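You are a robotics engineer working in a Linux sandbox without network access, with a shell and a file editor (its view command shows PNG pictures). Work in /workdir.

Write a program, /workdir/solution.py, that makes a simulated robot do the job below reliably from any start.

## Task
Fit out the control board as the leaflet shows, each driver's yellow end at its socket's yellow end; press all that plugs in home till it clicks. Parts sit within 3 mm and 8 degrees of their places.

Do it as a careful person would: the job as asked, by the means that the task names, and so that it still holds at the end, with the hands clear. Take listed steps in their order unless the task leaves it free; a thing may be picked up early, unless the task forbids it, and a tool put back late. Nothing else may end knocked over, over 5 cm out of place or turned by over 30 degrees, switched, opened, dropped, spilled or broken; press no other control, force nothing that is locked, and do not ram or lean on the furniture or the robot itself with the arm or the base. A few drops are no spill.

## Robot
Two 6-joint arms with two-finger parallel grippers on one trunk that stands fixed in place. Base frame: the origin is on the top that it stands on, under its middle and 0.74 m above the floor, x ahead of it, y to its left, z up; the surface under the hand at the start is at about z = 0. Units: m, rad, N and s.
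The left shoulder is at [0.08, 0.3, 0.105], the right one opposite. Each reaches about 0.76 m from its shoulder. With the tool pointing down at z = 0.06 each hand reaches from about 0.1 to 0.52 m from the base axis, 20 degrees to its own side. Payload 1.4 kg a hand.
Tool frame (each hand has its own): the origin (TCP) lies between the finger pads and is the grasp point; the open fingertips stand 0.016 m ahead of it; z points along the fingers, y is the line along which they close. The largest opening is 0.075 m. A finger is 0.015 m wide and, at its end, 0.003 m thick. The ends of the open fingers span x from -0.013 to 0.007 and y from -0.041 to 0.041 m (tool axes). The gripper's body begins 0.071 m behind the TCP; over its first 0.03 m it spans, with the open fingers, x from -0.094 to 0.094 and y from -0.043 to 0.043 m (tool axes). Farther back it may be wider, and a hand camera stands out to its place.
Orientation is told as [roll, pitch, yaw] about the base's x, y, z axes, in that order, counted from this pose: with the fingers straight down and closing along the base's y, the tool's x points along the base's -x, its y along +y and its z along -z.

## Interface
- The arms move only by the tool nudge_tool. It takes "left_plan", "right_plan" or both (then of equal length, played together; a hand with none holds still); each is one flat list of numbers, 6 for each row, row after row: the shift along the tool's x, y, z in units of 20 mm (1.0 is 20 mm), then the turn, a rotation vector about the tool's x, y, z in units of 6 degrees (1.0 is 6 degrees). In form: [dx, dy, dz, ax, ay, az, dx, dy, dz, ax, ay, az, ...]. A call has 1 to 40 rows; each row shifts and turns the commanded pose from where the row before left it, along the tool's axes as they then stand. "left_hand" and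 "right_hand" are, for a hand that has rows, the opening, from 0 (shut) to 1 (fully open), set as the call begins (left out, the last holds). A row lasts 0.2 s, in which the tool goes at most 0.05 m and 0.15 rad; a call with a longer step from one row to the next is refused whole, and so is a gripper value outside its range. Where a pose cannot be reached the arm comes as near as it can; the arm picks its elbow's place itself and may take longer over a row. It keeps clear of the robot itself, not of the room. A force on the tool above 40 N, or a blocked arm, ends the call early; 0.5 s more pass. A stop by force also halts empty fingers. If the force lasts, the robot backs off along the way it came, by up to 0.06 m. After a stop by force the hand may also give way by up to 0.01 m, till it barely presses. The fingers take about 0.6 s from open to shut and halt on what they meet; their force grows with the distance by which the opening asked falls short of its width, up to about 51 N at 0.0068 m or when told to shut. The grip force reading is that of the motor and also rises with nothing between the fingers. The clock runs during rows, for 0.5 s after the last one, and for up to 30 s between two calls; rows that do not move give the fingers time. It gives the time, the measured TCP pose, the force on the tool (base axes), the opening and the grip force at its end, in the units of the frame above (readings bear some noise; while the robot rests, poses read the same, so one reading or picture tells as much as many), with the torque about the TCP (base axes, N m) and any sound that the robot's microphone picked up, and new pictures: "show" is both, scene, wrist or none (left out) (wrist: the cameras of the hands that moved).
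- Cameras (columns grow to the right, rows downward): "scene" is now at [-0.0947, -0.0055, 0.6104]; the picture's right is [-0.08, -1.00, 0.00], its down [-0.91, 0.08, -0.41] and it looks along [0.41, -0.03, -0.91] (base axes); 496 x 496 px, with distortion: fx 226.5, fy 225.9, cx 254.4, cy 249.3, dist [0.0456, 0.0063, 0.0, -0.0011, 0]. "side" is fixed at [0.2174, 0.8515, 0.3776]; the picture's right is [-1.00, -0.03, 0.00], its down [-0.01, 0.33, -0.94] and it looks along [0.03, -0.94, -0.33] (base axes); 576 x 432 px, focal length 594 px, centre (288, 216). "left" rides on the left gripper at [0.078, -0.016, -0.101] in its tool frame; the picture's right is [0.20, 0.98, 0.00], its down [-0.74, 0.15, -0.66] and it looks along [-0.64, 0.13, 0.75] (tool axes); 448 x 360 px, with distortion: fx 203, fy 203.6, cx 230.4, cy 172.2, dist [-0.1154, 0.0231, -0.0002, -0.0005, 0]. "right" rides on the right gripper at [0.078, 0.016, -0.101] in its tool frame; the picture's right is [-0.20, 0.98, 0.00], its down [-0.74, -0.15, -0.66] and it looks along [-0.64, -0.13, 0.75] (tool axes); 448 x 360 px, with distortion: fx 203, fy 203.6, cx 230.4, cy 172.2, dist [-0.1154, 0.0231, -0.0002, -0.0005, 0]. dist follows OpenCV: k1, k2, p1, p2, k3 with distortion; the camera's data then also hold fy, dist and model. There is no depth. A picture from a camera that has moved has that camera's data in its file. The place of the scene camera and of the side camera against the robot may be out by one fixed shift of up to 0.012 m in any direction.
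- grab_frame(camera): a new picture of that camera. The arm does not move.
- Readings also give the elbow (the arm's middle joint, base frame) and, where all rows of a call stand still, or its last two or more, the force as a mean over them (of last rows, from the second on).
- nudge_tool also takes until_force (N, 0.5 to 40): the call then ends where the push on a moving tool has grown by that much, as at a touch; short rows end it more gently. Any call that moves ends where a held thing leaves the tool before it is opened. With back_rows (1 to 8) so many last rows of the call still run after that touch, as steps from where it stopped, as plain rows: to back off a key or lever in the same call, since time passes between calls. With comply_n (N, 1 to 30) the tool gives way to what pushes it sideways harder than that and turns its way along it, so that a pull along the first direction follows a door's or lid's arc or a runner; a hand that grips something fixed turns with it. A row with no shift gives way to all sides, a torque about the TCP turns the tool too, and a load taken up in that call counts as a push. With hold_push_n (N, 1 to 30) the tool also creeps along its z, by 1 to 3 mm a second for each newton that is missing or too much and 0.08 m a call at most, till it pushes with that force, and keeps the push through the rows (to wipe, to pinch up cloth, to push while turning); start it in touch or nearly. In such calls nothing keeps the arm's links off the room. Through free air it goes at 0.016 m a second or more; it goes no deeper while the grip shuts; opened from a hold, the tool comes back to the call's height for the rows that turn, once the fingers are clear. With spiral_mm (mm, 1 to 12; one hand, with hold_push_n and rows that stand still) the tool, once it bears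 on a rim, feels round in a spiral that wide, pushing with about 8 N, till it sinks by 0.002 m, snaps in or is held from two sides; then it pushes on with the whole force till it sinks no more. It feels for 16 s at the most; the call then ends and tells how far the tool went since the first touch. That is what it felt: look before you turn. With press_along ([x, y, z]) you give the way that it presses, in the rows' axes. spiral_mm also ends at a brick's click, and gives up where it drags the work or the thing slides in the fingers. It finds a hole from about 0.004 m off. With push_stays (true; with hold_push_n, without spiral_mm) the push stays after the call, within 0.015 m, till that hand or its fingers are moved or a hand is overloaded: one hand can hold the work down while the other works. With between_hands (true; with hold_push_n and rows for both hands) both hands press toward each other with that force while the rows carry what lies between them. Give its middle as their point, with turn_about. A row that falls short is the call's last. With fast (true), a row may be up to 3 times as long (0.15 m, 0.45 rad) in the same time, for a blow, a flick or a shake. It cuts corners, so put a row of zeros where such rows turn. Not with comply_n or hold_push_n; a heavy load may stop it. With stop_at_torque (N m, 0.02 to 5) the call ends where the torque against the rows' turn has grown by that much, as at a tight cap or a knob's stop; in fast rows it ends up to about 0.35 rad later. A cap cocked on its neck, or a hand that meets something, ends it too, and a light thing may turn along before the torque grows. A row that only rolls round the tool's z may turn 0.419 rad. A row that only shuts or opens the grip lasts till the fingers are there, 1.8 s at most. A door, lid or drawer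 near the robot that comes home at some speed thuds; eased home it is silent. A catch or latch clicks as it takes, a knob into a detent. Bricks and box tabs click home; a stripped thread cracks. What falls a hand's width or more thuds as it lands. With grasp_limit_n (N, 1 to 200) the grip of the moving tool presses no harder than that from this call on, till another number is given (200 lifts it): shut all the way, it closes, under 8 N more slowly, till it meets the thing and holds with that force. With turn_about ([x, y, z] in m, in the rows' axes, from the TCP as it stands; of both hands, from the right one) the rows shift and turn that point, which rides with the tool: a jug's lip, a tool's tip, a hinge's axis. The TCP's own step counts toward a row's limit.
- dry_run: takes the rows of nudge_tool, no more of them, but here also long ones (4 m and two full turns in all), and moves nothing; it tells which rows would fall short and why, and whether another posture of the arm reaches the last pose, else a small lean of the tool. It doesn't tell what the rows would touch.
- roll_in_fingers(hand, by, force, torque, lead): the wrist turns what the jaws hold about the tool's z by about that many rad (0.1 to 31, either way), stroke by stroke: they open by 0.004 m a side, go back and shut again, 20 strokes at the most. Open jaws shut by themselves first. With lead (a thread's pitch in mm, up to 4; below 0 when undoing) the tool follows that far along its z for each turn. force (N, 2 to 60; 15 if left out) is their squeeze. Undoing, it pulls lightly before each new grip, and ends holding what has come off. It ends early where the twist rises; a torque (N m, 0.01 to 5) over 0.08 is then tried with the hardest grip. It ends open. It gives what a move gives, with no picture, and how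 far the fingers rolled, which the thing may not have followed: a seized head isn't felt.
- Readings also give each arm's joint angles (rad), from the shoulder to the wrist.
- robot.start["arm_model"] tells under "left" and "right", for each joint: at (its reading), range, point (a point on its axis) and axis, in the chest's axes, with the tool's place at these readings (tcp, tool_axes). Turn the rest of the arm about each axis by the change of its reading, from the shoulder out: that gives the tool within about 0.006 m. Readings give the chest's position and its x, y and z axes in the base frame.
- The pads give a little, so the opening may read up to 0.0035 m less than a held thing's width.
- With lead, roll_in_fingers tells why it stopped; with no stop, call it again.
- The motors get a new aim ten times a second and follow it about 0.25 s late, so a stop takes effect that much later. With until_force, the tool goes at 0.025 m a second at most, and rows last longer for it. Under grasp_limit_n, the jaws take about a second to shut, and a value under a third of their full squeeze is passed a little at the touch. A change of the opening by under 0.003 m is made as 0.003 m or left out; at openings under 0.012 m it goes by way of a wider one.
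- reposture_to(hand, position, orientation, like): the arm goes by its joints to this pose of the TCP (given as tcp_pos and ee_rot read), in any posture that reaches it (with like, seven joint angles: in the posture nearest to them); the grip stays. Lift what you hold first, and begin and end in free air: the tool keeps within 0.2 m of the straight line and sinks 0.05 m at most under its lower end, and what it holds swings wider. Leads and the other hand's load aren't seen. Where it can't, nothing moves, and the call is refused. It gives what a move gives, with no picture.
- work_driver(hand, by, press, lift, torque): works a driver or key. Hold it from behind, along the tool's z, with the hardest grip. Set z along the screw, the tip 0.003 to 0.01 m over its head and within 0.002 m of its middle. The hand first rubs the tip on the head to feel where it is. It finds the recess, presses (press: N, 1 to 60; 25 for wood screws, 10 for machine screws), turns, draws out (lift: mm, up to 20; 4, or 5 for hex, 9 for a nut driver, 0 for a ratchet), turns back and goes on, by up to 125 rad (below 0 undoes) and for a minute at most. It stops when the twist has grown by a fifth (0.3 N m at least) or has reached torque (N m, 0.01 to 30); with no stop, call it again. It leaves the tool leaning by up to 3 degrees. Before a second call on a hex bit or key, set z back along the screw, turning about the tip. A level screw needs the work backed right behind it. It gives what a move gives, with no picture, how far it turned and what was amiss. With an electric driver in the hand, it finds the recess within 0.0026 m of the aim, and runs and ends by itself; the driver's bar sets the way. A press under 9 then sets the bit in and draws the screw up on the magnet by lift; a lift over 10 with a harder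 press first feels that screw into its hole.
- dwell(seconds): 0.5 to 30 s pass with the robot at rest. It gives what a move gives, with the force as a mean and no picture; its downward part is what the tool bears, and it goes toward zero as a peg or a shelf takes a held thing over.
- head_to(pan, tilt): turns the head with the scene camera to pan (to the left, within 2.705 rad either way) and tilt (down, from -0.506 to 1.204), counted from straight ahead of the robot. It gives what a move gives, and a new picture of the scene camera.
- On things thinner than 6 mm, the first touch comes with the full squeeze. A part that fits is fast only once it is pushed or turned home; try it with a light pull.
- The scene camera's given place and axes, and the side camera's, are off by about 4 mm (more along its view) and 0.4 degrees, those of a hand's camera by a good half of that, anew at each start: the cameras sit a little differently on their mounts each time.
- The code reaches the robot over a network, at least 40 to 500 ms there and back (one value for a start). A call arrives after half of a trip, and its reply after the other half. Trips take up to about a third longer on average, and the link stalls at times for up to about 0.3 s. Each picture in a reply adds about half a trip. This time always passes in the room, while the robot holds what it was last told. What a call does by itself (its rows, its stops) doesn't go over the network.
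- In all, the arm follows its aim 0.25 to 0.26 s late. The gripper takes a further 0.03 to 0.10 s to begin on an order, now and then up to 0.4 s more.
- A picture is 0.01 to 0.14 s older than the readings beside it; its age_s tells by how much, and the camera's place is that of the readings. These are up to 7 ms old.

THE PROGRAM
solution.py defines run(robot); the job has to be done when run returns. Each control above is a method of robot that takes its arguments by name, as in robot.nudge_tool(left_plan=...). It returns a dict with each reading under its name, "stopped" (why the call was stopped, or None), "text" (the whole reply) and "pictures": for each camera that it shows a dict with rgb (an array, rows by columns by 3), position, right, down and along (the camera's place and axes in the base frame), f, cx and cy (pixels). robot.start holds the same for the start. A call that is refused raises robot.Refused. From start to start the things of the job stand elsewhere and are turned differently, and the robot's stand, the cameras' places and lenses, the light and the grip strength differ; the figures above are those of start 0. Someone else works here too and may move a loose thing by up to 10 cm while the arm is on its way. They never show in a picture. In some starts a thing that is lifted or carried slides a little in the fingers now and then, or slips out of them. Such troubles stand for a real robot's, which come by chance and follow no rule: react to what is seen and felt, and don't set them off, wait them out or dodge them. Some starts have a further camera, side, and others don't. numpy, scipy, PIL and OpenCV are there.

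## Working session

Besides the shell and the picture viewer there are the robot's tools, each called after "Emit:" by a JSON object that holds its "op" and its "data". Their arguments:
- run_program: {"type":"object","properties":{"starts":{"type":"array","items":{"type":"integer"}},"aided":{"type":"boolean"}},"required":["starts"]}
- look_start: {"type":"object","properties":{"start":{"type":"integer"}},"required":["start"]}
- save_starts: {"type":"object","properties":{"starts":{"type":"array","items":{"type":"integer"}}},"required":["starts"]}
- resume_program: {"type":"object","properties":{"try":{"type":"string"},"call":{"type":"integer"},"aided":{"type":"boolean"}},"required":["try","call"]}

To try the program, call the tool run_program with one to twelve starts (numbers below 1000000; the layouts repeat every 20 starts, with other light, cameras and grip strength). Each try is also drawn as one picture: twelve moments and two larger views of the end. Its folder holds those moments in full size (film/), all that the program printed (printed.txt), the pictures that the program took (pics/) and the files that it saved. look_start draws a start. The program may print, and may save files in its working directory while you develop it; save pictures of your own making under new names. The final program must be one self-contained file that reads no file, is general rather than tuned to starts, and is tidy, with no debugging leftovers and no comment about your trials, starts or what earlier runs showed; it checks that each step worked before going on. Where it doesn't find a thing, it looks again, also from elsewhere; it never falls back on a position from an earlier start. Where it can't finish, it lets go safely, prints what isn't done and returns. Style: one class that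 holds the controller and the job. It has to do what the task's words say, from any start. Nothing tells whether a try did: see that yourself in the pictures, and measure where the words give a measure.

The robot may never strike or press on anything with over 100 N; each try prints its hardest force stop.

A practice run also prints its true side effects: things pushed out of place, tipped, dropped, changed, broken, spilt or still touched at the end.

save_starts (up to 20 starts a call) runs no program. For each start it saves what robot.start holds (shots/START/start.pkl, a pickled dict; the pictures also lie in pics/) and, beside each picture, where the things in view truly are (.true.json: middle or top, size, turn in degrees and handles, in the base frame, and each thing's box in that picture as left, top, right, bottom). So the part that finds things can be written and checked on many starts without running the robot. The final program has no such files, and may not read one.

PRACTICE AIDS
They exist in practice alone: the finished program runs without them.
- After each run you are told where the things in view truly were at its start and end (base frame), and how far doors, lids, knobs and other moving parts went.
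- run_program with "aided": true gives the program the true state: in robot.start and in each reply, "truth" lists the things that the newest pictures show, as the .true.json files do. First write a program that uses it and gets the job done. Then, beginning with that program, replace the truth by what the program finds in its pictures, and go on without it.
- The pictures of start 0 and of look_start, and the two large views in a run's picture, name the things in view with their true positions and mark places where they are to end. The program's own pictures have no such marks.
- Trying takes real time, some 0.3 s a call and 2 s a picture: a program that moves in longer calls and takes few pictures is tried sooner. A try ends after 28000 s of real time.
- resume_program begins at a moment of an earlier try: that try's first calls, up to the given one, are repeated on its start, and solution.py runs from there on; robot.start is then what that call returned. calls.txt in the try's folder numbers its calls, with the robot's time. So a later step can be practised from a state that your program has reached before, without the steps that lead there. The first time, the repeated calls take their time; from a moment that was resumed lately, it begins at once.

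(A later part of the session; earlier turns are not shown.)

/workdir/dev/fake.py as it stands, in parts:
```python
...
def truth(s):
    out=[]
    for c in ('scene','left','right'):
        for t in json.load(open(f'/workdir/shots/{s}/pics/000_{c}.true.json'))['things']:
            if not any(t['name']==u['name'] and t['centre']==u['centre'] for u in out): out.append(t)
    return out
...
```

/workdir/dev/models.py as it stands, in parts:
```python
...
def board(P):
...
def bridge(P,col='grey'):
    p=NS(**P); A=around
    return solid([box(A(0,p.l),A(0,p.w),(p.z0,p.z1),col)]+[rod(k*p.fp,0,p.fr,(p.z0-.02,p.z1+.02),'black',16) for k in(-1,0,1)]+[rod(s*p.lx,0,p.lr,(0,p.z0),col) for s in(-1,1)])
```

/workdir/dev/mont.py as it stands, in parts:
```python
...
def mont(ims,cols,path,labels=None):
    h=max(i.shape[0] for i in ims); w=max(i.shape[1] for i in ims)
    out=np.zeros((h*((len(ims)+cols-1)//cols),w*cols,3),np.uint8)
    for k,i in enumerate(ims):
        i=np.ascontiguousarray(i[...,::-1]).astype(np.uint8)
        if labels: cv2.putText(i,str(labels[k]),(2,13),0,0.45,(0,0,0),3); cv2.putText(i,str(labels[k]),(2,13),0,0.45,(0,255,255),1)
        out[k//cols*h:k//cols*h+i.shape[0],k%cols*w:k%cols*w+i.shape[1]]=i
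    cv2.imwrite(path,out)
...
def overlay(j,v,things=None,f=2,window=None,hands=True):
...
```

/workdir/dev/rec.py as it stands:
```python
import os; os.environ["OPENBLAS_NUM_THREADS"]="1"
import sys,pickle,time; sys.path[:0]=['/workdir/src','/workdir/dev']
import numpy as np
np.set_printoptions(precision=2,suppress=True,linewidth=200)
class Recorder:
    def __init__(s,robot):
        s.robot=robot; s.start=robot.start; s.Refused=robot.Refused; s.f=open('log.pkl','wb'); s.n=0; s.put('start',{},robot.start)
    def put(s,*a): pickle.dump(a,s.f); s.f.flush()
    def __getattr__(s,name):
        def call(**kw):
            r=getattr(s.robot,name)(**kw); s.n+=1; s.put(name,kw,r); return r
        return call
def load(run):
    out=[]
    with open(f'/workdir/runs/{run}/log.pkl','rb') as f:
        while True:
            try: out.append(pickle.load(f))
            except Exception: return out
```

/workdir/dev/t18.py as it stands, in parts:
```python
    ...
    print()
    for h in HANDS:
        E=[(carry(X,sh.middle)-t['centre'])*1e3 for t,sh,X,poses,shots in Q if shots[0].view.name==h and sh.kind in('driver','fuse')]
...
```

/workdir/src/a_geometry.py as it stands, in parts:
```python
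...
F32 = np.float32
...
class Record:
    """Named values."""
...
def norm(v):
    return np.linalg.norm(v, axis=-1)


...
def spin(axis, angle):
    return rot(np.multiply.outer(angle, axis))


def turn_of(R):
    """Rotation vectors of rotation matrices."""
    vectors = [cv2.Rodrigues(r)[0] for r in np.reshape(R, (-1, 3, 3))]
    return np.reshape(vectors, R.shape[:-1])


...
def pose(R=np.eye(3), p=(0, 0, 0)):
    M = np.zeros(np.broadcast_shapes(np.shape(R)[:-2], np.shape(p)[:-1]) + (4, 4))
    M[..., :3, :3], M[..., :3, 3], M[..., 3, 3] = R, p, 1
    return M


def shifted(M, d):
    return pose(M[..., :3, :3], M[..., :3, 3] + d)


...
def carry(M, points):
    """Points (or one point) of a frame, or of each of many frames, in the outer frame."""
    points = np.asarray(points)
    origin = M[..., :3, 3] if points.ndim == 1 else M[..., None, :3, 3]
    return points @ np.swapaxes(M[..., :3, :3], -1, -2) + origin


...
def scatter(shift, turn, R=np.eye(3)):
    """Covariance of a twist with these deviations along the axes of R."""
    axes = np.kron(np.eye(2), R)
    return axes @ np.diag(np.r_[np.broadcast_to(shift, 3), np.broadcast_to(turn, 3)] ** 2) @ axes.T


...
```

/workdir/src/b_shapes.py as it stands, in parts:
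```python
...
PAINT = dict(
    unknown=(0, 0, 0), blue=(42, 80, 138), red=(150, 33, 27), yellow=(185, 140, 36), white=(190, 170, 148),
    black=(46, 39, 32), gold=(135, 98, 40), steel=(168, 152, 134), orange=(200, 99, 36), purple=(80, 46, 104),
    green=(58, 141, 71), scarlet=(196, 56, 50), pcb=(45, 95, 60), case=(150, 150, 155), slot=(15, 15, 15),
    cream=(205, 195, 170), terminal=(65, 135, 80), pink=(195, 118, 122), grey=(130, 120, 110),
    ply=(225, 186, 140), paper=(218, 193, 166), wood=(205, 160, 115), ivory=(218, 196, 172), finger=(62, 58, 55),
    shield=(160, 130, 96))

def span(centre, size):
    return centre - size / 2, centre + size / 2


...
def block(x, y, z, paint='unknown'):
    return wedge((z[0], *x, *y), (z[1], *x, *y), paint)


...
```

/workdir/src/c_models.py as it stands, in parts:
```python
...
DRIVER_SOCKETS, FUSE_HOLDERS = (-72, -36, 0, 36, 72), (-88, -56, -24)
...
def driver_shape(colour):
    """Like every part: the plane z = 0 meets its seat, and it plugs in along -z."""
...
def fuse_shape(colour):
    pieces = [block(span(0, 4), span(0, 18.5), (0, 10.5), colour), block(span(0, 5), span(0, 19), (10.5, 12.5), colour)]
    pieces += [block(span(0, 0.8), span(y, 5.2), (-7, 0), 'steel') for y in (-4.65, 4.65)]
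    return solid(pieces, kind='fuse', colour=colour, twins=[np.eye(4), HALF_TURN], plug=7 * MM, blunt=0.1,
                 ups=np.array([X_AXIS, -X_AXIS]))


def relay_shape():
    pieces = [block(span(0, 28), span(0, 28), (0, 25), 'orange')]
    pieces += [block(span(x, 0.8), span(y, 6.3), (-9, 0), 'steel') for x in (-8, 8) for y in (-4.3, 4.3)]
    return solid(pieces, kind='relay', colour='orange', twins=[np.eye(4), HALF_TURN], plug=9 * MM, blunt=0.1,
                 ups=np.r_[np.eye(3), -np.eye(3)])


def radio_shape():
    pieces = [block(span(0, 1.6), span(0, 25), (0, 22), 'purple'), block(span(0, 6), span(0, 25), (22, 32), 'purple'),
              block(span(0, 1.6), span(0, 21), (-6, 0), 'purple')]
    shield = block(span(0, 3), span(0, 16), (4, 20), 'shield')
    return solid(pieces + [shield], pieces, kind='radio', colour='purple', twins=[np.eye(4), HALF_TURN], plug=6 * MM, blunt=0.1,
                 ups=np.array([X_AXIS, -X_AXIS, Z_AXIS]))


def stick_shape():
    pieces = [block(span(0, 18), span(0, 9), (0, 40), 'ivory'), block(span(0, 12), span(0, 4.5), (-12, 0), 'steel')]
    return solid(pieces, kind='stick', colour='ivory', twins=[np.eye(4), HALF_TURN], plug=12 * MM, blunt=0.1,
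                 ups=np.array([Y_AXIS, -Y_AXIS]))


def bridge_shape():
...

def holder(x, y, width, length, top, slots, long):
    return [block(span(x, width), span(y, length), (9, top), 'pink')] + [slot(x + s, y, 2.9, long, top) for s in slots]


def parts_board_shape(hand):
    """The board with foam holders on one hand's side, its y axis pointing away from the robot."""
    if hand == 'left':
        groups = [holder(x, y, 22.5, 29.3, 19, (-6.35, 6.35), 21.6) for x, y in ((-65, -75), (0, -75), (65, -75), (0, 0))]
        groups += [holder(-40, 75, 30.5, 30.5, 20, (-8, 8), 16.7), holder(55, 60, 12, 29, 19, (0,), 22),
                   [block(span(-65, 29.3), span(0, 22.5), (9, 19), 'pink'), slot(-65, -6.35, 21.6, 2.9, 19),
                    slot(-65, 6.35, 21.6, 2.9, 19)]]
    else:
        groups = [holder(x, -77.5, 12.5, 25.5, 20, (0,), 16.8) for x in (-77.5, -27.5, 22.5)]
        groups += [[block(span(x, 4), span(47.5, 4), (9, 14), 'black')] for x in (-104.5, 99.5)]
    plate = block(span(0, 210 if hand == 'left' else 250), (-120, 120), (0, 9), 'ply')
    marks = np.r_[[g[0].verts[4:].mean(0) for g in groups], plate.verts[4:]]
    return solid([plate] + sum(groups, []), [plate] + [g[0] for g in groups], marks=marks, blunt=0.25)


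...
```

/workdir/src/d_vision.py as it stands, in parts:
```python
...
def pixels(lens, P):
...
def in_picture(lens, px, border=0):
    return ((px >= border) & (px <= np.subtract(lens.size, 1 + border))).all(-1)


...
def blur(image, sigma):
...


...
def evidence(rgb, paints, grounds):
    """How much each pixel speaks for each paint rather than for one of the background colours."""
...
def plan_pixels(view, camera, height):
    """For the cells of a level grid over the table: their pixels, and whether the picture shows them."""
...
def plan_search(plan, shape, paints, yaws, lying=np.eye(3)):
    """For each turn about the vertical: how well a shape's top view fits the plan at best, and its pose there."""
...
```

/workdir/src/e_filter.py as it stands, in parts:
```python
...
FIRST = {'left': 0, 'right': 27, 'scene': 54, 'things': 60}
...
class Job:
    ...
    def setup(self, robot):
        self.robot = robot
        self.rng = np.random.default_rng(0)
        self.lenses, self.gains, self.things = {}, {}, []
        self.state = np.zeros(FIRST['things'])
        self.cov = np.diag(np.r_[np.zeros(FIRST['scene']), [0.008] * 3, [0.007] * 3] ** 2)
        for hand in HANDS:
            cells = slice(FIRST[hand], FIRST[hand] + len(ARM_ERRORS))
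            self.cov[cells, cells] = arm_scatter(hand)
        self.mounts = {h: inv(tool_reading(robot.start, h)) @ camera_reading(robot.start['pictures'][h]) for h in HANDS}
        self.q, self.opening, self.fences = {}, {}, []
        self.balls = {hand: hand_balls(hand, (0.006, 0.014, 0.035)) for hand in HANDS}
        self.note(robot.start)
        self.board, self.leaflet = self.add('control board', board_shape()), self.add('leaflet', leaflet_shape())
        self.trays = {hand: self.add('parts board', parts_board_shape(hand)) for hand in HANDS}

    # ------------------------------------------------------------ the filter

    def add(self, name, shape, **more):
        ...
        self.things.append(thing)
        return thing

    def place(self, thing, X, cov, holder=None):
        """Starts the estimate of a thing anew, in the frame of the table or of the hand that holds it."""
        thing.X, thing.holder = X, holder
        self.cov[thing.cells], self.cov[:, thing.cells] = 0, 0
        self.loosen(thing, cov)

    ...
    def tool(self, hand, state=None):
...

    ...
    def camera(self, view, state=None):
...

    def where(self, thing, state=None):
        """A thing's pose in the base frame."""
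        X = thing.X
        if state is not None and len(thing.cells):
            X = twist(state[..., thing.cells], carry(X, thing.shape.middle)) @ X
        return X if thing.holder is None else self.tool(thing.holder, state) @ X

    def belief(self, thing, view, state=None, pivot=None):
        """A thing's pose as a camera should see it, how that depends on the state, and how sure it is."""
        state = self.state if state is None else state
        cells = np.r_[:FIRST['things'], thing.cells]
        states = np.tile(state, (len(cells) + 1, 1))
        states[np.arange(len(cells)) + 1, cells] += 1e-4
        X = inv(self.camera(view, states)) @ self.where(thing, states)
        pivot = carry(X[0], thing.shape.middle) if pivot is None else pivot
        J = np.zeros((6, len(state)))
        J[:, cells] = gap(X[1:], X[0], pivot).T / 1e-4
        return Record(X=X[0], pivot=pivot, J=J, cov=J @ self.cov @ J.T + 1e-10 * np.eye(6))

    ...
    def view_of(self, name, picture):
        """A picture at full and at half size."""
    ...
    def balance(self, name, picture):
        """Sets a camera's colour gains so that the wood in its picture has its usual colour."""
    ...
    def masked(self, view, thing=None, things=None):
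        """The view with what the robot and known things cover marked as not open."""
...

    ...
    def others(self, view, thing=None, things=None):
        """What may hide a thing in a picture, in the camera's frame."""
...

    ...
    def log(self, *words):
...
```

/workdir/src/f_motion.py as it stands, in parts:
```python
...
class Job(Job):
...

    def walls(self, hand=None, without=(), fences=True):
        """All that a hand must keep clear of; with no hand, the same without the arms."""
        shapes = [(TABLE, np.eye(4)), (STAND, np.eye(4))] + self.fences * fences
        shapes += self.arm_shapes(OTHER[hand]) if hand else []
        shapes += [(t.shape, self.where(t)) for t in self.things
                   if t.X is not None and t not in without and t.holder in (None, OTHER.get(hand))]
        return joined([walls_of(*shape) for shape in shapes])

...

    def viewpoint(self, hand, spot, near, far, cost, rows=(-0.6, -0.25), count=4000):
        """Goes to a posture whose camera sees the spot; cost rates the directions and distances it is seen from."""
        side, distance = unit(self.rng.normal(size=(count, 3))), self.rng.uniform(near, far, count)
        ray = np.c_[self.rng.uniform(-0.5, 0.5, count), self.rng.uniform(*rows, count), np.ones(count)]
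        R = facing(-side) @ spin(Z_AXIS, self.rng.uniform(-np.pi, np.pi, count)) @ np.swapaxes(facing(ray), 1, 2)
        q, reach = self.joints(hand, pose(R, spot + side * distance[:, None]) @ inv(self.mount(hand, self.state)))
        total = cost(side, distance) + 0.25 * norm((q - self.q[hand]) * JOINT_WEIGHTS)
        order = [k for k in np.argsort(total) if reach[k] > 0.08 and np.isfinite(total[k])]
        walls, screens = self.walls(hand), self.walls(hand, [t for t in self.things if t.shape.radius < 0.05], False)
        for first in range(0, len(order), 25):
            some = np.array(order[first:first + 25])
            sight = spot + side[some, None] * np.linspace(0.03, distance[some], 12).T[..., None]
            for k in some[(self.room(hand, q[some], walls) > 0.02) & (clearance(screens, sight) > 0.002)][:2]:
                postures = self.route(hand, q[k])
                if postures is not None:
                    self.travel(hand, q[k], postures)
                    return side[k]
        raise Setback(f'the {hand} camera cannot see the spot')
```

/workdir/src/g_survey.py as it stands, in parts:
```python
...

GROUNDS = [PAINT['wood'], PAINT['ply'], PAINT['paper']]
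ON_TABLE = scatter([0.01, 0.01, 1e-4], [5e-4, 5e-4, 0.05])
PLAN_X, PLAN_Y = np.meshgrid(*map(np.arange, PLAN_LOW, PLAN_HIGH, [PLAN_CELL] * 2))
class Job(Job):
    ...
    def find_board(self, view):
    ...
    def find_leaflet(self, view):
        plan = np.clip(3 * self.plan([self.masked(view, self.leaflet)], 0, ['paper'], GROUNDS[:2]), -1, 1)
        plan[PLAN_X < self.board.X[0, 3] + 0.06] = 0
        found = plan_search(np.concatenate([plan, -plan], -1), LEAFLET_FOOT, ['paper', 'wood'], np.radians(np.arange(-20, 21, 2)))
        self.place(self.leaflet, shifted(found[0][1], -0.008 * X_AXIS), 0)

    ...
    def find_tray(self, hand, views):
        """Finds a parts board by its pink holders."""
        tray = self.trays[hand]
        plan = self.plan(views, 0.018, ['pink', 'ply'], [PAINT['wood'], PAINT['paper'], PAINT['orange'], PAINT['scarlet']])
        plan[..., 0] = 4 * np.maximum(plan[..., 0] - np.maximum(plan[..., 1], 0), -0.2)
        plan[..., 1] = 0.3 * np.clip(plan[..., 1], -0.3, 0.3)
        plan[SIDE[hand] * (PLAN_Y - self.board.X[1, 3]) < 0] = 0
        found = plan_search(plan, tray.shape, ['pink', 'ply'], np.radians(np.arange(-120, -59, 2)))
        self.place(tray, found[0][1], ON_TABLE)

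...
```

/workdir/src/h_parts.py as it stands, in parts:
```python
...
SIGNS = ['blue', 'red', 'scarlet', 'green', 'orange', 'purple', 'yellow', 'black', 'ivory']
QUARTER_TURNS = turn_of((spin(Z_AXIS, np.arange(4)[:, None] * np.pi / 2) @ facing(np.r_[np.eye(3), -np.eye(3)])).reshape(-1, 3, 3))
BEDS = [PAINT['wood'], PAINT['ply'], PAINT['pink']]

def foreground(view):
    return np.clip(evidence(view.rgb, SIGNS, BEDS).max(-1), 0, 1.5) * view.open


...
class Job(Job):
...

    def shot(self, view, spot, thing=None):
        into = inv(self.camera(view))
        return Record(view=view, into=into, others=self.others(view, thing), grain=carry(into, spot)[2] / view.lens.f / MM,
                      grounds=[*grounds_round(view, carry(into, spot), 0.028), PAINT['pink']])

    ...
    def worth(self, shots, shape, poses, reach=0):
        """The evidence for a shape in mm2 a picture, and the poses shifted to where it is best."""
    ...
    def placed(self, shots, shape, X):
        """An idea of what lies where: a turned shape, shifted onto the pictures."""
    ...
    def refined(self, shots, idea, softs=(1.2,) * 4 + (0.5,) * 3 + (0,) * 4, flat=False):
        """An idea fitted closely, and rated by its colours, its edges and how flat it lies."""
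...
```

```bash
cd /workdir; python3 - <<'E'
p='src/e_filter.py'; s=open(p).read()
s=s.replace("""        return X if thing.holder is None else self.tool(thing.holder, state) @ X
""","""        if thing.holder is None:
            return X
        return (self.tool(thing.holder, state) if thing.holder in HANDS else self.where(self.board, state)) @ X

    def middle(self, thing):
        return carry(self.where(thing), thing.shape.middle)
""")
s=s.replace("cells = np.r_[:FIRST['things'], thing.cells]","cells = np.unique(np.r_[:FIRST['things'], self.board.cells, thing.cells])")
s=s.replace('"""Starts the estimate of a thing anew, in the frame of the table or of the hand that holds it."""','"""Starts the estimate of a thing anew, in the frame of the table or of the hand or board that holds it."""')
s=s.replace("""        self.trays = {hand: self.add('parts board', parts_board_shape(hand)) for hand in HANDS}
""","""        self.trays = {hand: self.add('parts board', parts_board_shape(hand)) for hand in HANDS}
        self.steps = leaflet_steps()
        self.parts = [self.add(step.shape.kind, step.shape) for step in self.steps]
""")
open(p,'w').write(s)
p='src/c_models.py'; s=open(p).read()
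s=s.replace("def holder(x, y,",'''def leaflet_steps():
    """What goes where on the control board, in the leaflet's order."""
    axis_driver = driver_shape('blue')
    rows = [(f'{name} driver', axis_driver, (x, 26, 49)) for name, x in zip(('X', 'Y', 'Z1', 'Z2'), DRIVER_SOCKETS)]
    rows += [('extruder driver', driver_shape('red'), (DRIVER_SOCKETS[-1], 26, 49))]
    rows += [(f'{amps} A fuse', fuse_shape(colour), (x, -43, 50.1))
             for amps, colour, x in zip((10, 15, 30), ('scarlet', 'blue', 'green'), FUSE_HOLDERS)]
    rows += [('relay', relay_shape(), (22, -43, 51.1)), ('radio card', radio_shape(), (72, -43, 49.1)),
             ('memory stick', stick_shape(), (90, -85, 18)), ('fan bridge', bridge_shape(), (0, 26, 43.1))]
    return [Record(name=name, shape=shape, seat=pose(spin(X_AXIS, np.pi / 2 * (shape.kind == 'stick')), np.array(at) * MM))
            for name, shape, at in rows]


def holder(x, y,''')
open(p,'w').write(s)
p='src/f_motion.py'; s=open(p).read()
s=s.replace("def walls(self, hand=None, without=(), fences=True):","def walls(self, hand=None, without=()):")
s=s.replace("+ self.fences * fences","+ self.fences")
s=s.replace("if t.X is not None and t not in without and t.holder in (None, OTHER.get(hand))]","if t.X is not None and t not in without and t.holder not in set(HANDS) - {OTHER.get(hand)}]")
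s=s.replace("def viewpoint(self, hand, spot, near, far, cost, rows=(-0.6, -0.25), count=4000):","def viewpoint(self, hand, spot, near, far, cost, target=None, rows=(-0.6, -0.25), count=4000):")
s=s.replace("self.walls(hand, [t for t in self.things if t.shape.radius < 0.05], False)","self.walls(hand, [target])")
s=s.replace("np.linspace(0.03, distance[some], 12)","np.linspace(0.18 * distance[some], distance[some], 20)")
open(p,'w').write(s)
p='src/h_parts.py'; s=open(p).read()
s=s.replace("""    def shot(self, view, spot, thing=None):""","""    def shot(self, view, spot, thing=None, radius=0.028):""").replace("carry(into, spot), 0.028), PAINT","carry(into, spot), radius), PAINT")
s+='''
    def find_bridge(self, bridge, views):
        """Finds the bridge, however it lies, in pictures from above."""
        shape, paints = bridge.shape, ['grey', 'black']
        plan = self.plan(views, 0.033, paints, BEDS) * self.area()[..., None]
        found = [plan_search(plan, shape, paints, np.arange(45) * np.pi / 22.5, spin(X_AXIS, roll))[0][1]
                 for roll in np.arange(5) * np.pi / 4]
        spot = np.median(carry(np.array(found), shape.middle), 0)
        shots = [Record(view=view, into=inv(self.camera(view)), others=self.others(view, bridge), grounds=BEDS, grain=1)
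                 for view in views]
        shots = sorted(shots, key=lambda shot: -self.worth([shot], shape, found[:1], 10)[0])[:3]
        ideas = [self.refined(shots, self.placed(shots, shape, shifted(X, 0.004 * Z_AXIS)), [3] * 5 + [1.5] * 5 + [0.5] * 5)
                 for X in found]
        best = max(ideas, key=lambda idea: idea.value)
        self.log('bridge', [int(i.value) for i in ideas], best.X[:3, 3], best.X[2, :3])
        if best.value > 1000:
            self.place(bridge, best.X, scatter(0.003, 0.03))

    def area(self):
        """The cells of the plan where parts may lie."""
        return (PLAN_X > 0.11) & (PLAN_X < 0.62) & (abs(PLAN_Y - self.board.X[1, 3]) < 0.6)

    def blobs(self, views):
        """Spots where the pictures show something unknown, the clearest first."""
        maps, strength, height, spots = [foreground(view) for view in views], 0, 0, []
        for level in (0.005, 0.015, 0.025, 0.04):
            total, weight = 0, 0.5
            for view, signs in zip(views, maps):
                px, shown = plan_pixels(view, self.camera(view), level)
                total, weight = total + cv2.remap(signs, px, None, cv2.INTER_LINEAR) * shown, weight + shown
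            mean = blur((total / weight).astype(F32), 1.3) * self.area()
            height, strength = np.where(mean > strength, level, height), np.maximum(mean, strength)
        peaks = np.flatnonzero((strength == cv2.dilate(strength, np.ones((9, 9), np.uint8))) & (strength > 0.07))
        self.log('blobs', *[(int(PLAN_X.flat[k]*1e3), int(PLAN_Y.flat[k]*1e3), round(float(strength.flat[k]),2)) for k in peaks[np.argsort(-strength.flat[peaks])]])
        return [np.array([PLAN_X.flat[k], PLAN_Y.flat[k], height.flat[k]]) for k in peaks[np.argsort(-strength.flat[peaks])]]
'''
open(p,'w').write(s)
E
cat > dev/t21.py <<'E'
from rec import *
from mont import *
from h_parts import *
cv2.setNumThreads(1); ims=[]
for s in map(int,sys.argv[1:]):
    j,items=pickle.load(open(f'/tmp/p11_{s}.pkl','rb')); j.__class__=Job; t0=time.process_time()
    b=j.add('bridge',bridge_shape()); j.find_bridge(b,j.sweep); t=[t for t,_ in items if t['name'][:3]=='fan'][0]
    print(s,(j.middle(b)-t['centre'])*1e3,t['tilt'],time.process_time()-t0); j.log=lambda *a:None
    for v in j.sweep: j.masked(v,things=[j.board,j.leaflet,b])
    B=j.blobs(j.sweep); C=np.array([t['centre'] for t,_ in items if t['name'][:3]!='fan'])
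    print([int(norm(C[:,:2]-p[:2]).min()*1e3) for p in B],'missed',[items[k][0]['name'] for k in range(len(items)) if min(norm(p[:2]-items[k][0]['centre'][:2]) for p in B)>.015],time.process_time()-t0)
    v=[v for t,V in items if t['name'][:3]=='fan' for v in V][1]; ims.append(overlay(j,v,[b],1))
mont(ims,4,'v/a.png')
E
python3 dev/t21.py 1 5 9 12 13 18 19
```

```text
bridge [14476, 13606, 3887, 10854, 13884] [ 0.52 -0.37  0.  ] [ 0.04 -0.01  1.  ]
1 [ 0.84 -0.35 -4.06] 3 5.5725156369999995
[6, 287, 298, 5, 261, 180, 138, 175, 161, 226, 199, 220, 212, 66, 62, 84, 70, 147, 24, 244, 96, 234, 122, 233, 120, 59, 29, 226, 89, 2, 194, 65, 9, 229, 241, 2, 75, 147, 233, 193, 4, 155, 217, 196, 218, 199, 247, 347, 245, 154, 156, 119, 240, 101, 184, 154, 303, 181, 178, 249, 164, 98, 163, 289, 2, 221, 204, 246, 200, 177, 137, 155, 179, 157, 174, 161, 120, 168, 158, 5, 156, 82, 142, 224, 131, 114, 286, 270, 243, 57, 92, 63, 2, 44, 137, 181, 194, 108, 137, 157, 109, 188, 231, 84, 99, 302, 286, 81, 254, 72, 104, 84, 158, 85, 205, 44, 278, 131, 123, 171, 206, 66, 79, 189, 188, 99, 128, 108, 136, 135, 126, 140, 46, 185, 270, 216, 145, 219, 62, 53, 70, 161, 145, 127, 181, 167, 197, 106, 146, 69, 87, 71, 200, 164, 93, 106, 107, 120, 90, 147, 130, 200, 224, 128, 193, 160, 149, 164, 108, 124, 131, 105, 57, 84, 55, 39, 114, 86, 84, 115, 64, 90, 245, 215, 98, 83, 22, 122, 127, 113, 80, 51, 94, 70, 62, 203, 43, 158] missed ['axis driver module', 'extruder driver module'] 7.320900792
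bridge [18139, 16023, 4774, 16927, 17452] [ 0.45 -0.35 -0.  ] [-0.01  0.01  1.  ]
5 [ 0.65 -2.   -4.12] 0 6.238203608
[4, 221, 195, 199, 163, 160, 155, 265, 133, 7, 202, 213, 277, 13, 303, 240, 173, 249, 2, 226, 239, 110, 235, 89, 82, 248, 1, 163, 213, 134, 232, 148, 4, 97, 274, 80, 308, 1, 117, 4, 210, 41, 88, 45, 5, 105, 173, 267, 255, 5, 182, 317, 94, 152, 72, 185, 140, 195, 163, 180, 5, 121, 151, 156, 246, 142, 184, 103, 99, 185, 90, 234, 211, 177, 165, 126, 136, 144, 125, 47, 107, 54, 181, 125, 188, 324, 316, 258, 272, 117, 224, 132, 273, 168, 65, 205, 158, 176, 143, 87, 131, 192, 124, 166, 221, 61, 276, 119, 93, 101, 105, 144, 85, 64, 132, 29, 29, 38, 143, 88, 214, 222, 100, 108, 107, 69, 70, 132, 203, 111, 206, 224, 191, 75, 159, 161, 109, 95, 83, 102, 133, 91, 131, 67, 136, 182, 47, 88, 91, 53, 76, 69, 213, 176, 176, 171, 214, 65, 199, 194, 73, 211, 57, 245, 47, 62, 71, 190, 242, 221, 78, 197, 255, 274, 243, 259, 168, 279, 290, 191, 290, 222, 146, 190, 135, 301, 284, 346, 386, 282, 290, 276, 298, 154, 194, 51, 94] missed ['fan bridge'] 7.971033071
bridge [5534, 9450, 3761, 7621, 4676] [ 0.44 -0.21 -0.01] [0.   0.71 0.7 ]
9 [ -1.12  -1.81 -14.58] 46 5.202688191
[8, 1, 125, 199, 201, 157, 3, 167, 308, 277, 131, 322, 137, 293, 246, 320, 138, 325, 104, 146, 306, 185, 298, 157, 104, 251, 106, 3, 55, 171, 79, 86, 179, 191, 5, 170, 265, 175, 122, 193, 79, 263, 222, 196, 252, 161, 148, 244, 216, 194, 165, 8, 224, 4, 215, 175, 275, 1, 122, 292, 206, 253, 1, 262, 177, 194, 211, 136, 278, 221, 194, 187, 145, 235, 166, 194, 83, 236, 83, 93, 134, 156, 145, 120, 172, 131, 222, 232, 165, 154, 5, 189, 170, 150, 197, 115, 202, 127, 94, 111, 91, 235, 225, 242, 191, 211, 246, 173, 6, 127, 232, 88, 133, 150, 156, 208, 204, 122, 187, 104, 169, 78, 205, 172, 54, 116, 270, 123, 176, 194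, 258, 230, 247, 209, 214, 215, 61, 128, 26, 94, 97, 53, 234, 86, 70, 84, 203, 188, 200, 51, 159, 269, 317, 302, 102, 248, 77, 263, 72, 320, 323, 273, 51, 63, 207, 227, 210, 143, 149, 147, 145, 147, 158, 160, 162, 169, 137, 135, 143, 148, 150, 152, 155, 158, 150, 144, 146, 153, 144, 142, 151, 149, 146, 144, 300, 362, 341, 137, 78, 210, 160, 34, 49, 266, 75, 34, 154, 124, 209, 389, 129, 109, 116, 59, 237, 218, 168, 194] missed [] 6.995894870000001
bridge [23211, 23127, 4935, 22917, 23061] [ 0.43 -0.41  0.01] [ 0.01 -0.01  1.  ]
12 [ 0.22 -0.28 -3.1 ] 0 6.733657789999999
[13, 87, 146, 116, 98, 90, 179, 138, 154, 2, 154, 6, 13, 275, 168, 249, 256, 321, 162, 209, 220, 112, 112, 185, 2, 310, 299, 200, 298, 116, 313, 120, 210, 4, 118, 102, 254, 238, 4, 6, 205, 131, 288, 7, 164, 244, 113, 224, 272, 180, 240, 80, 191, 252, 165, 172, 217, 223, 252, 272, 226, 186, 280, 99, 248, 194, 179, 190, 244, 296, 1, 270, 4, 214, 136, 143, 110, 83, 69, 181, 162, 185, 154, 212, 191, 133, 5, 132, 191, 155, 204, 252, 185, 78, 161, 132, 219, 398, 365, 65, 41, 277, 156, 195, 63, 72, 161, 142, 78, 219, 165, 98, 86, 200, 69, 65, 63, 63, 65, 112, 176, 200, 185, 147, 168, 236, 72, 155, 117, 54, 92, 278, 127, 104, 333, 171, 146, 40, 156, 144, 162, 79, 49, 77, 65, 43, 132, 46, 58, 271, 88, 177, 257, 166, 90, 78, 73, 235, 225, 116, 189, 183, 103, 222, 46, 111, 193, 156, 220, 151, 146, 117, 109, 77, 97, 83, 142, 61, 115, 171, 167, 311, 149, 285, 258, 146, 273, 224, 168, 293, 182, 320, 257, 203, 70, 206, 216, 173, 221, 155, 133, 63, 85] missed ['fan bridge'] 8.415085543
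bridge [19030, 18100, 5225, 10613, 15352] [ 0.51 -0.23  0.  ] [-0.01 -0.    1.  ]
13 [-1.19 -0.99 -4.42] 0 5.016456349000002
[14, 56, 103, 122, 297, 316, 336, 338, 329, 61, 52, 83, 79, 84, 167, 169, 157, 183, 67, 295, 4, 159, 238, 5, 195, 239, 2, 129, 100, 191, 249, 183, 222, 213, 244, 88, 194, 199, 122, 148, 255, 83, 170, 260, 145, 264, 117, 241, 150, 1, 217, 207, 149, 3, 275, 298, 246, 108, 253, 181, 245, 256, 123, 230, 1, 181, 4, 276, 224, 204, 3, 203, 151, 146, 271, 70, 250, 172, 232, 9, 202, 108, 191, 133, 249, 170, 140, 117, 2, 156, 170, 137, 107, 137, 110, 187, 192, 213, 168, 186, 150, 168, 148, 114, 164, 157, 186, 70, 143, 85, 44, 85, 93, 139, 157, 84, 79, 158, 187, 151, 127, 50, 237, 216, 56, 198, 185, 216, 53, 92, 166, 37, 260, 61, 81, 126, 281, 56, 138, 55, 99, 180, 109, 70, 162, 126, 77, 121, 73, 71, 74, 76, 67, 71, 69, 68, 64, 70, 68, 75, 61, 67, 64, 65, 62, 69, 65, 57, 67, 45, 48, 46, 48, 45, 47, 40, 57, 55, 53, 51, 52, 54, 53, 55, 56, 58, 60, 55, 56, 60, 43, 42, 59, 60, 59, 63, 63, 61, 64, 73, 125, 144, 100, 162, 54, 156, 203, 138, 139, 152, 39, 115, 94, 66, 86, 128, 63, 54, 70, 194] missed [] 6.685894953000002
bridge [7998, 6500, 4389, 6379, 6083] [ 0.51 -0.21  0.  ] [-0.04  0.03  1.  ]
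18 [-0.71 -0.09 -1.42] 3 4.310543336000002
[9, 179, 160, 231, 217, 231, 214, 224, 237, 7, 176, 231, 108, 75, 186, 207, 211, 80, 128, 229, 145, 158, 140, 104, 227, 235, 235, 60, 1, 132, 160, 115, 115, 137, 5, 177, 50, 186, 77, 213, 8, 3, 165, 146, 79, 3, 154, 131, 128, 137, 107, 5, 31, 257, 238, 139, 213, 196, 181, 59, 98, 2, 45, 125, 135, 241, 150, 73, 155, 124, 204, 191, 109, 181, 187, 198, 203, 7, 98, 243, 57, 2, 275, 236, 154, 108, 233, 224, 246, 227, 140, 152, 206, 142, 29, 150, 249, 130, 122, 107, 200, 102, 125, 153, 193, 78, 46, 275, 268, 166, 235, 71, 166, 58, 145, 121, 250, 40, 53, 152, 104, 111, 148, 98, 99, 99, 101, 100, 140, 116, 140, 79, 140, 183, 266, 296, 55, 134, 169, 55, 193, 82, 180, 97, 82, 135, 258, 55, 59, 52, 33, 99, 75, 49, 57, 59, 54, 54, 54, 54, 54, 51, 53, 52, 60, 60, 48, 61, 65, 65, 62, 62, 51, 51, 48, 46, 51, 49, 50, 58, 57, 56, 55, 57, 51, 68, 73, 94, 321, 223, 256, 166, 146, 42, 307, 293, 149, 107, 86, 82, 100, 39, 89, 65, 163, 81, 100, 167, 362, 348, 57, 60, 67] missed [] 6.014511565999996
bridge [18234, 18285, 6288, 17136, 18124] [ 0.4  -0.43  0.01] [-0.04  0.18  0.98]
19 [ 1.11  2.   -0.11] 3 6.4815159660000035
[8, 3, 15, 250, 232, 231, 246, 122, 180, 245, 257, 171, 220, 206, 88, 11, 173, 222, 163, 4, 55, 149, 179, 353, 206, 303, 326, 165, 191, 303, 339, 229, 339, 3, 73, 291, 8, 337, 307, 328, 204, 275, 305, 3, 368, 161, 388, 286, 327, 303, 235, 225, 177, 241, 331, 155, 268, 3, 214, 101, 206, 1, 236, 242, 263, 55, 146, 204, 118, 248, 157, 143, 192, 75, 313, 196, 170, 213, 140, 255, 268, 178, 181, 253, 289, 304, 300, 306, 289, 286, 304, 318, 164, 199, 277, 194, 226, 111, 150, 170, 225, 325, 258, 212, 107, 86, 252, 228, 92, 223, 297, 295, 146, 146, 182, 98, 101, 188, 151, 185, 305, 285, 7, 222, 114, 169, 81, 7, 92, 79, 137, 96, 163, 32, 106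, 216, 231, 233, 209, 236, 437, 128, 74, 96, 125, 182, 190, 130, 188, 75, 78, 55, 55, 111, 91, 110, 126, 65, 193, 261, 195, 212, 99, 159, 121, 203, 139, 214, 369, 120, 36, 84, 194, 46, 189, 149, 271, 250, 47, 162, 49, 151, 207, 203, 206, 263, 278, 246, 187, 93, 181, 205, 181, 83, 51, 135, 65, 111, 169, 83, 108, 169, 139, 130, 41, 152, 177, 74, 147, 53, 93, 311, 66, 81, 82, 375, 238, 218, 265, 217, 65, 284, 310, 279, 297, 157, 336, 252, 82, 112, 86, 341, 393, 237, 126, 117, 115, 91, 78, 82, 79] missed ['fan bridge'] 8.192165760000002
```

```bash
cd /workdir; python3 - <<'E'
p='src/h_parts.py'; s=open(p).read()
s=s.replace("BEDS = [PAINT['wood'], PAINT['ply'], PAINT['pink']]","BEDS = [PAINT[name] for name in ('wood', 'grain', 'ply', 'pink')]")
s=s.replace("np.clip(evidence(view.rgb, SIGNS, BEDS).max(-1), 0, 1.5)","np.clip(evidence(view.rgb, SIGNS, BEDS).max(-1) - 0.5, 0, 1)")
open(p,'w').write(s)
p='src/b_shapes.py'; s=open(p).read()
s=s.replace("shield=(160, 130, 96))","shield=(160, 130, 96), grain=(190, 134, 88))")
open(p,'w').write(s)
E
cat > dev/t13.py <<'E'
from rec import *
from mont import *
from h_parts import *
ims=[]
for s in map(int,sys.argv[1:]):
    j,items=pickle.load(open(f'/tmp/p11_{s}.pkl','rb')); j.__class__=Job
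    maps=[foreground(v) for v in j.sweep]
    best=0
    for h in (.005,.015,.025,.04):
        tot,w=0,.5
        for v,m in zip(j.sweep,maps):
            px,sh=plan_pixels(v,j.camera(v),h); tot=tot+cv2.remap(m,px,None,cv2.INTER_LINEAR)*sh; w=w+sh
        best=np.maximum(best,blur((tot/w).astype(F32),1.3))
    im=np.repeat(np.clip(best*500,0,255)[...,None],3,-1).astype(np.uint8).copy(); im[~j.area()]//=3
    for t,_ in items:
        c=((np.array(t['centre'][:2])-PLAN_LOW)/PLAN_CELL).astype(int); cv2.circle(im,tuple(c),8,(255,0,0),1)
    ims.append(im[:,20:220])
mont(ims,7,'v/a.png')
E
python3 dev/t13.py 1 5 9 12 13 18 19
```

```text
(no output)
```

View /workdir/v/a.png

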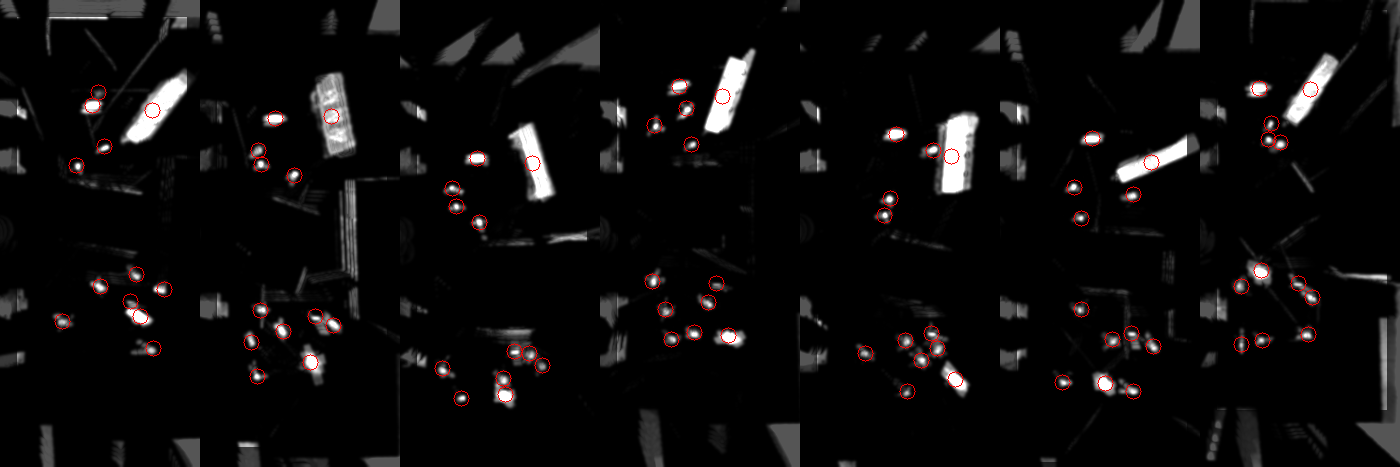

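```bash
cd /workdir; cat > dev/t22.py <<'E'
from rec import *
from mont import *
from h_parts import *
out=[]
for z in (.02,.009):
  tot,W=0,1e-6
  for s in (1,5,9,12,13,18,19):
    j,items=pickle.load(open(f'/tmp/p11_{s}.pkl','rb')); j.__class__=Job; Q=pickle.load(open(f'/tmp/q11_{s}.pkl','rb'))
    st=load(f'011_start{s}')[0][2]; t=[t for t in st['truth'] if t['name']=='parts board' and t['size'][0]>.23][0]
    e=np.median([(carry(X,sh.middle)-u['centre']) for u,sh,X,poses,shots in Q if sh.kind=='fuse'],0)
    X=pose(spin(Z_AXIS,np.radians(t['yaw'])),np.r_[t['centre'][:2],0]+e)
    g=np.arange(-.135,.135,.0004); x,y=np.meshgrid(g,g); P=carry(X,np.stack([x,y,0*x+z],-1).reshape(-1,3))
    for v in [v for u,V in items for v in V if v.name=='right']:
        C=j.camera(v); Pc=carry(inv(C),P).reshape(x.shape+(3,)); px=pixels(v.lens,Pc).astype(F32); d=(C[:3,3]-P).reshape(Pc.shape)
        w=(in_picture(v.lens,px,2)&(Pc[...,2]>.03))*cv2.remap(v.open,px,None,1)*(d[...,2]/norm(d))**8/norm(d)**2
        tot=tot+cv2.remap(v.rgb,px,None,1)*w[...,None]; W=W+w[...,None]
  im=np.clip(tot/W,0,255).astype(np.uint8).copy()
  for p in parts_board_shape('right').pieces:
    a,b=((p.verts.min(0)[:2]+.135)/.0004).round().astype(int),((p.verts.max(0)[:2]+.135)/.0004).round().astype(int); cv2.rectangle(im,tuple(a),tuple(b),(0,255,255),1)
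  out.append(im)
mont(out,2,'v/a.png')
E
python3 dev/t22.py
```

```text
(no output)
```

View /workdir/v/a.png

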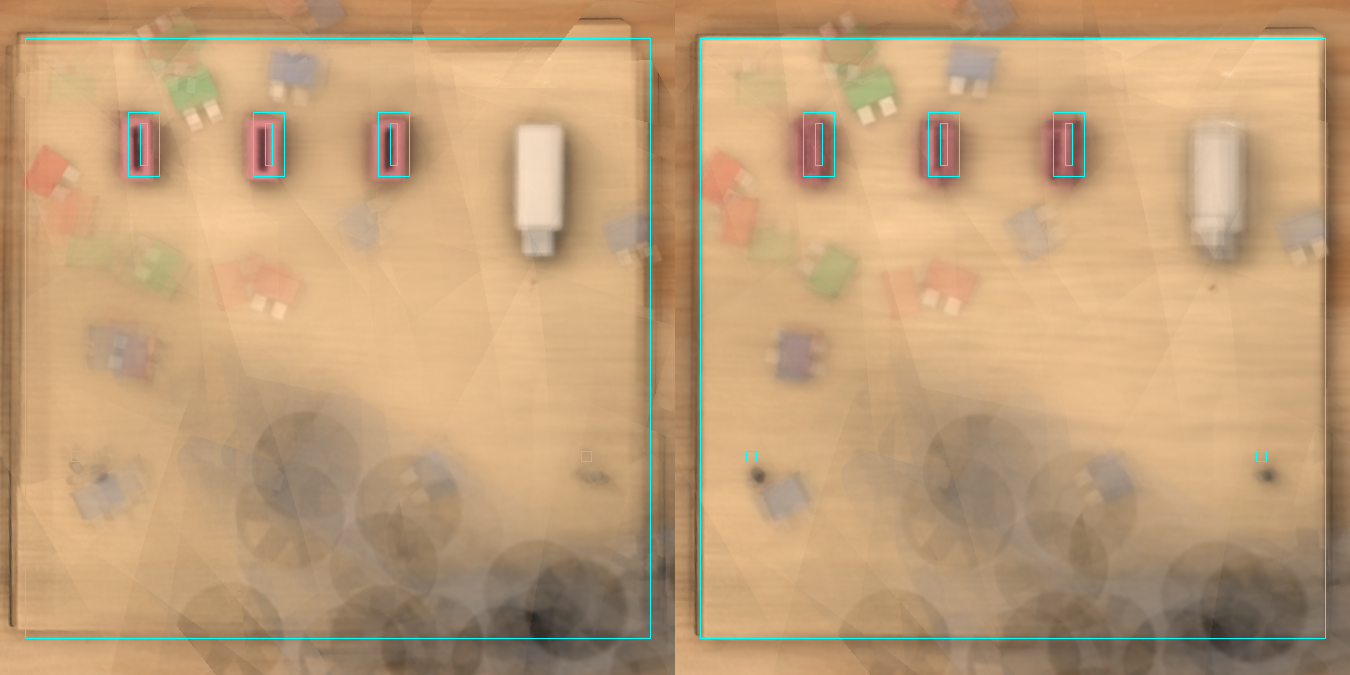

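```bash
cd /workdir; python3 - <<'E'
p='src/c_models.py'; s=open(p).read()
s=s.replace("""holder(x, -77.5, 12.5, 25.5, 20, (0,), 16.8) for x in (-77.5, -27.5, 22.5)]""","""holder(x, -75, 12.5, 25.5, 20, (0,), 16.8) for x in (-80, -30, 20)]""")
s=s.replace("""[[block(span(x, 4), span(47.5, 4), (9, 14), 'black')] for x in (-104.5, 99.5)]""","""[[block(span(x, 4), span(55, 4), (9, 12), 'black')] for x in (-102, 102)]""")
open(p,'w').write(s)
p='src/g_survey.py'; s=open(p).read()
s=s.replace("GROUNDS = [PAINT['wood'], PAINT['ply'], PAINT['paper']]","GROUNDS = [PAINT[name] for name in ('wood', 'grain', 'ply', 'paper')]")
s=s.replace("GROUNDS[:2]","GROUNDS[:3]")
s=s.replace("[PAINT['wood'], PAINT['paper'], PAINT['orange'], PAINT['scarlet']]","[PAINT[name] for name in ('wood', 'grain', 'paper', 'orange', 'scarlet')]")
open(p,'w').write(s)
E
cat > dev/tleaf.py <<'E'
from fake import *
from g_survey import *
for s in range(20):
    st=pickle.load(open(f'/workdir/shots/{s}/start.pkl','rb')); j=Job(); j.setup(Record(start=st)); j.log=lambda *a:None
    tr=truth(s); j.balance('scene',st['pictures']['scene']); v=j.view_of('scene',st['pictures']['scene']); ok=j.find_board(v); j.find_leaflet(v)
    X=j.leaflet.X@pose(p=[.0965+.008,0,0]); t=[t for t in tr if t['name']=='leaflet']; b=[t for t in tr if t['name']=='control board'][0]
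    print(s,ok,int(norm(j.board.X[:2,3]-b['centre'][:2])*1e3),*([((X[:3,3]-t[0]['centre'])[:2]*1e3).astype(int),round(np.degrees(turn_of(X[:3,:3])[2])-90-t[0]['yaw'])] if t else []),end=' | ')
E
python3 dev/tleaf.py; (python3 dev/prep11.py 1 5 9 12 & python3 dev/prep11.py 13 18 19; wait); sed -i 's/^    for h in HANDS:/    for h in ():/' dev/t18.py;  python3 dev/t18.py
```

```text
0 True 5 [  6 -11] 1 | 1 True 6 [11  0] 0 | 2 True 7 [4 2] 1 | 3 True 6 | 4 True 1 [3 2] 0 | 5 True 7 [11  1] 0 | 6 True 2 [3 0] 0 | 7 True 5 [10 -4] 1 | 8 True 3 [0 0] 0 | 9 True 5 | 10 True 4 [8 2] -1 | 11 True 9 [ 6 16] 0 | 12 True 3 [6 3] 0 | 13 True 1 [3 8] 1 | 14 True 4 [ -8 -15] 2 | 15 True 3 [0 4] 1 | 16 True 5 [ 0 -3] 1 | 17 True 0 [ 0 -2] 1 | 18 True 5 [ 7 10] 0 | 19 True 1 [  4 -16] 1 |    cont [-0.74  0.62]   part [-2.54  0.51]   part [ 0.59 -1.68]
   cont [-1.27 -0.12]   part [-2.02  1.41]   part [-0.44 -2.25]
   cont [-2.05  0.67]   part [-2.13  1.41]   part [-3.53 -0.29]
   cont [-0.58 -1.03]   part [-2.94  0.21]   part [-1.65 -1.61]
   cont [-0.   -0.08]   part [-2.18  0.26]   part [-0.42 -0.32]
   cont [-3.33  0.1 ]   part [-3.91  0.91]   part [-1.97 -0.13]
```

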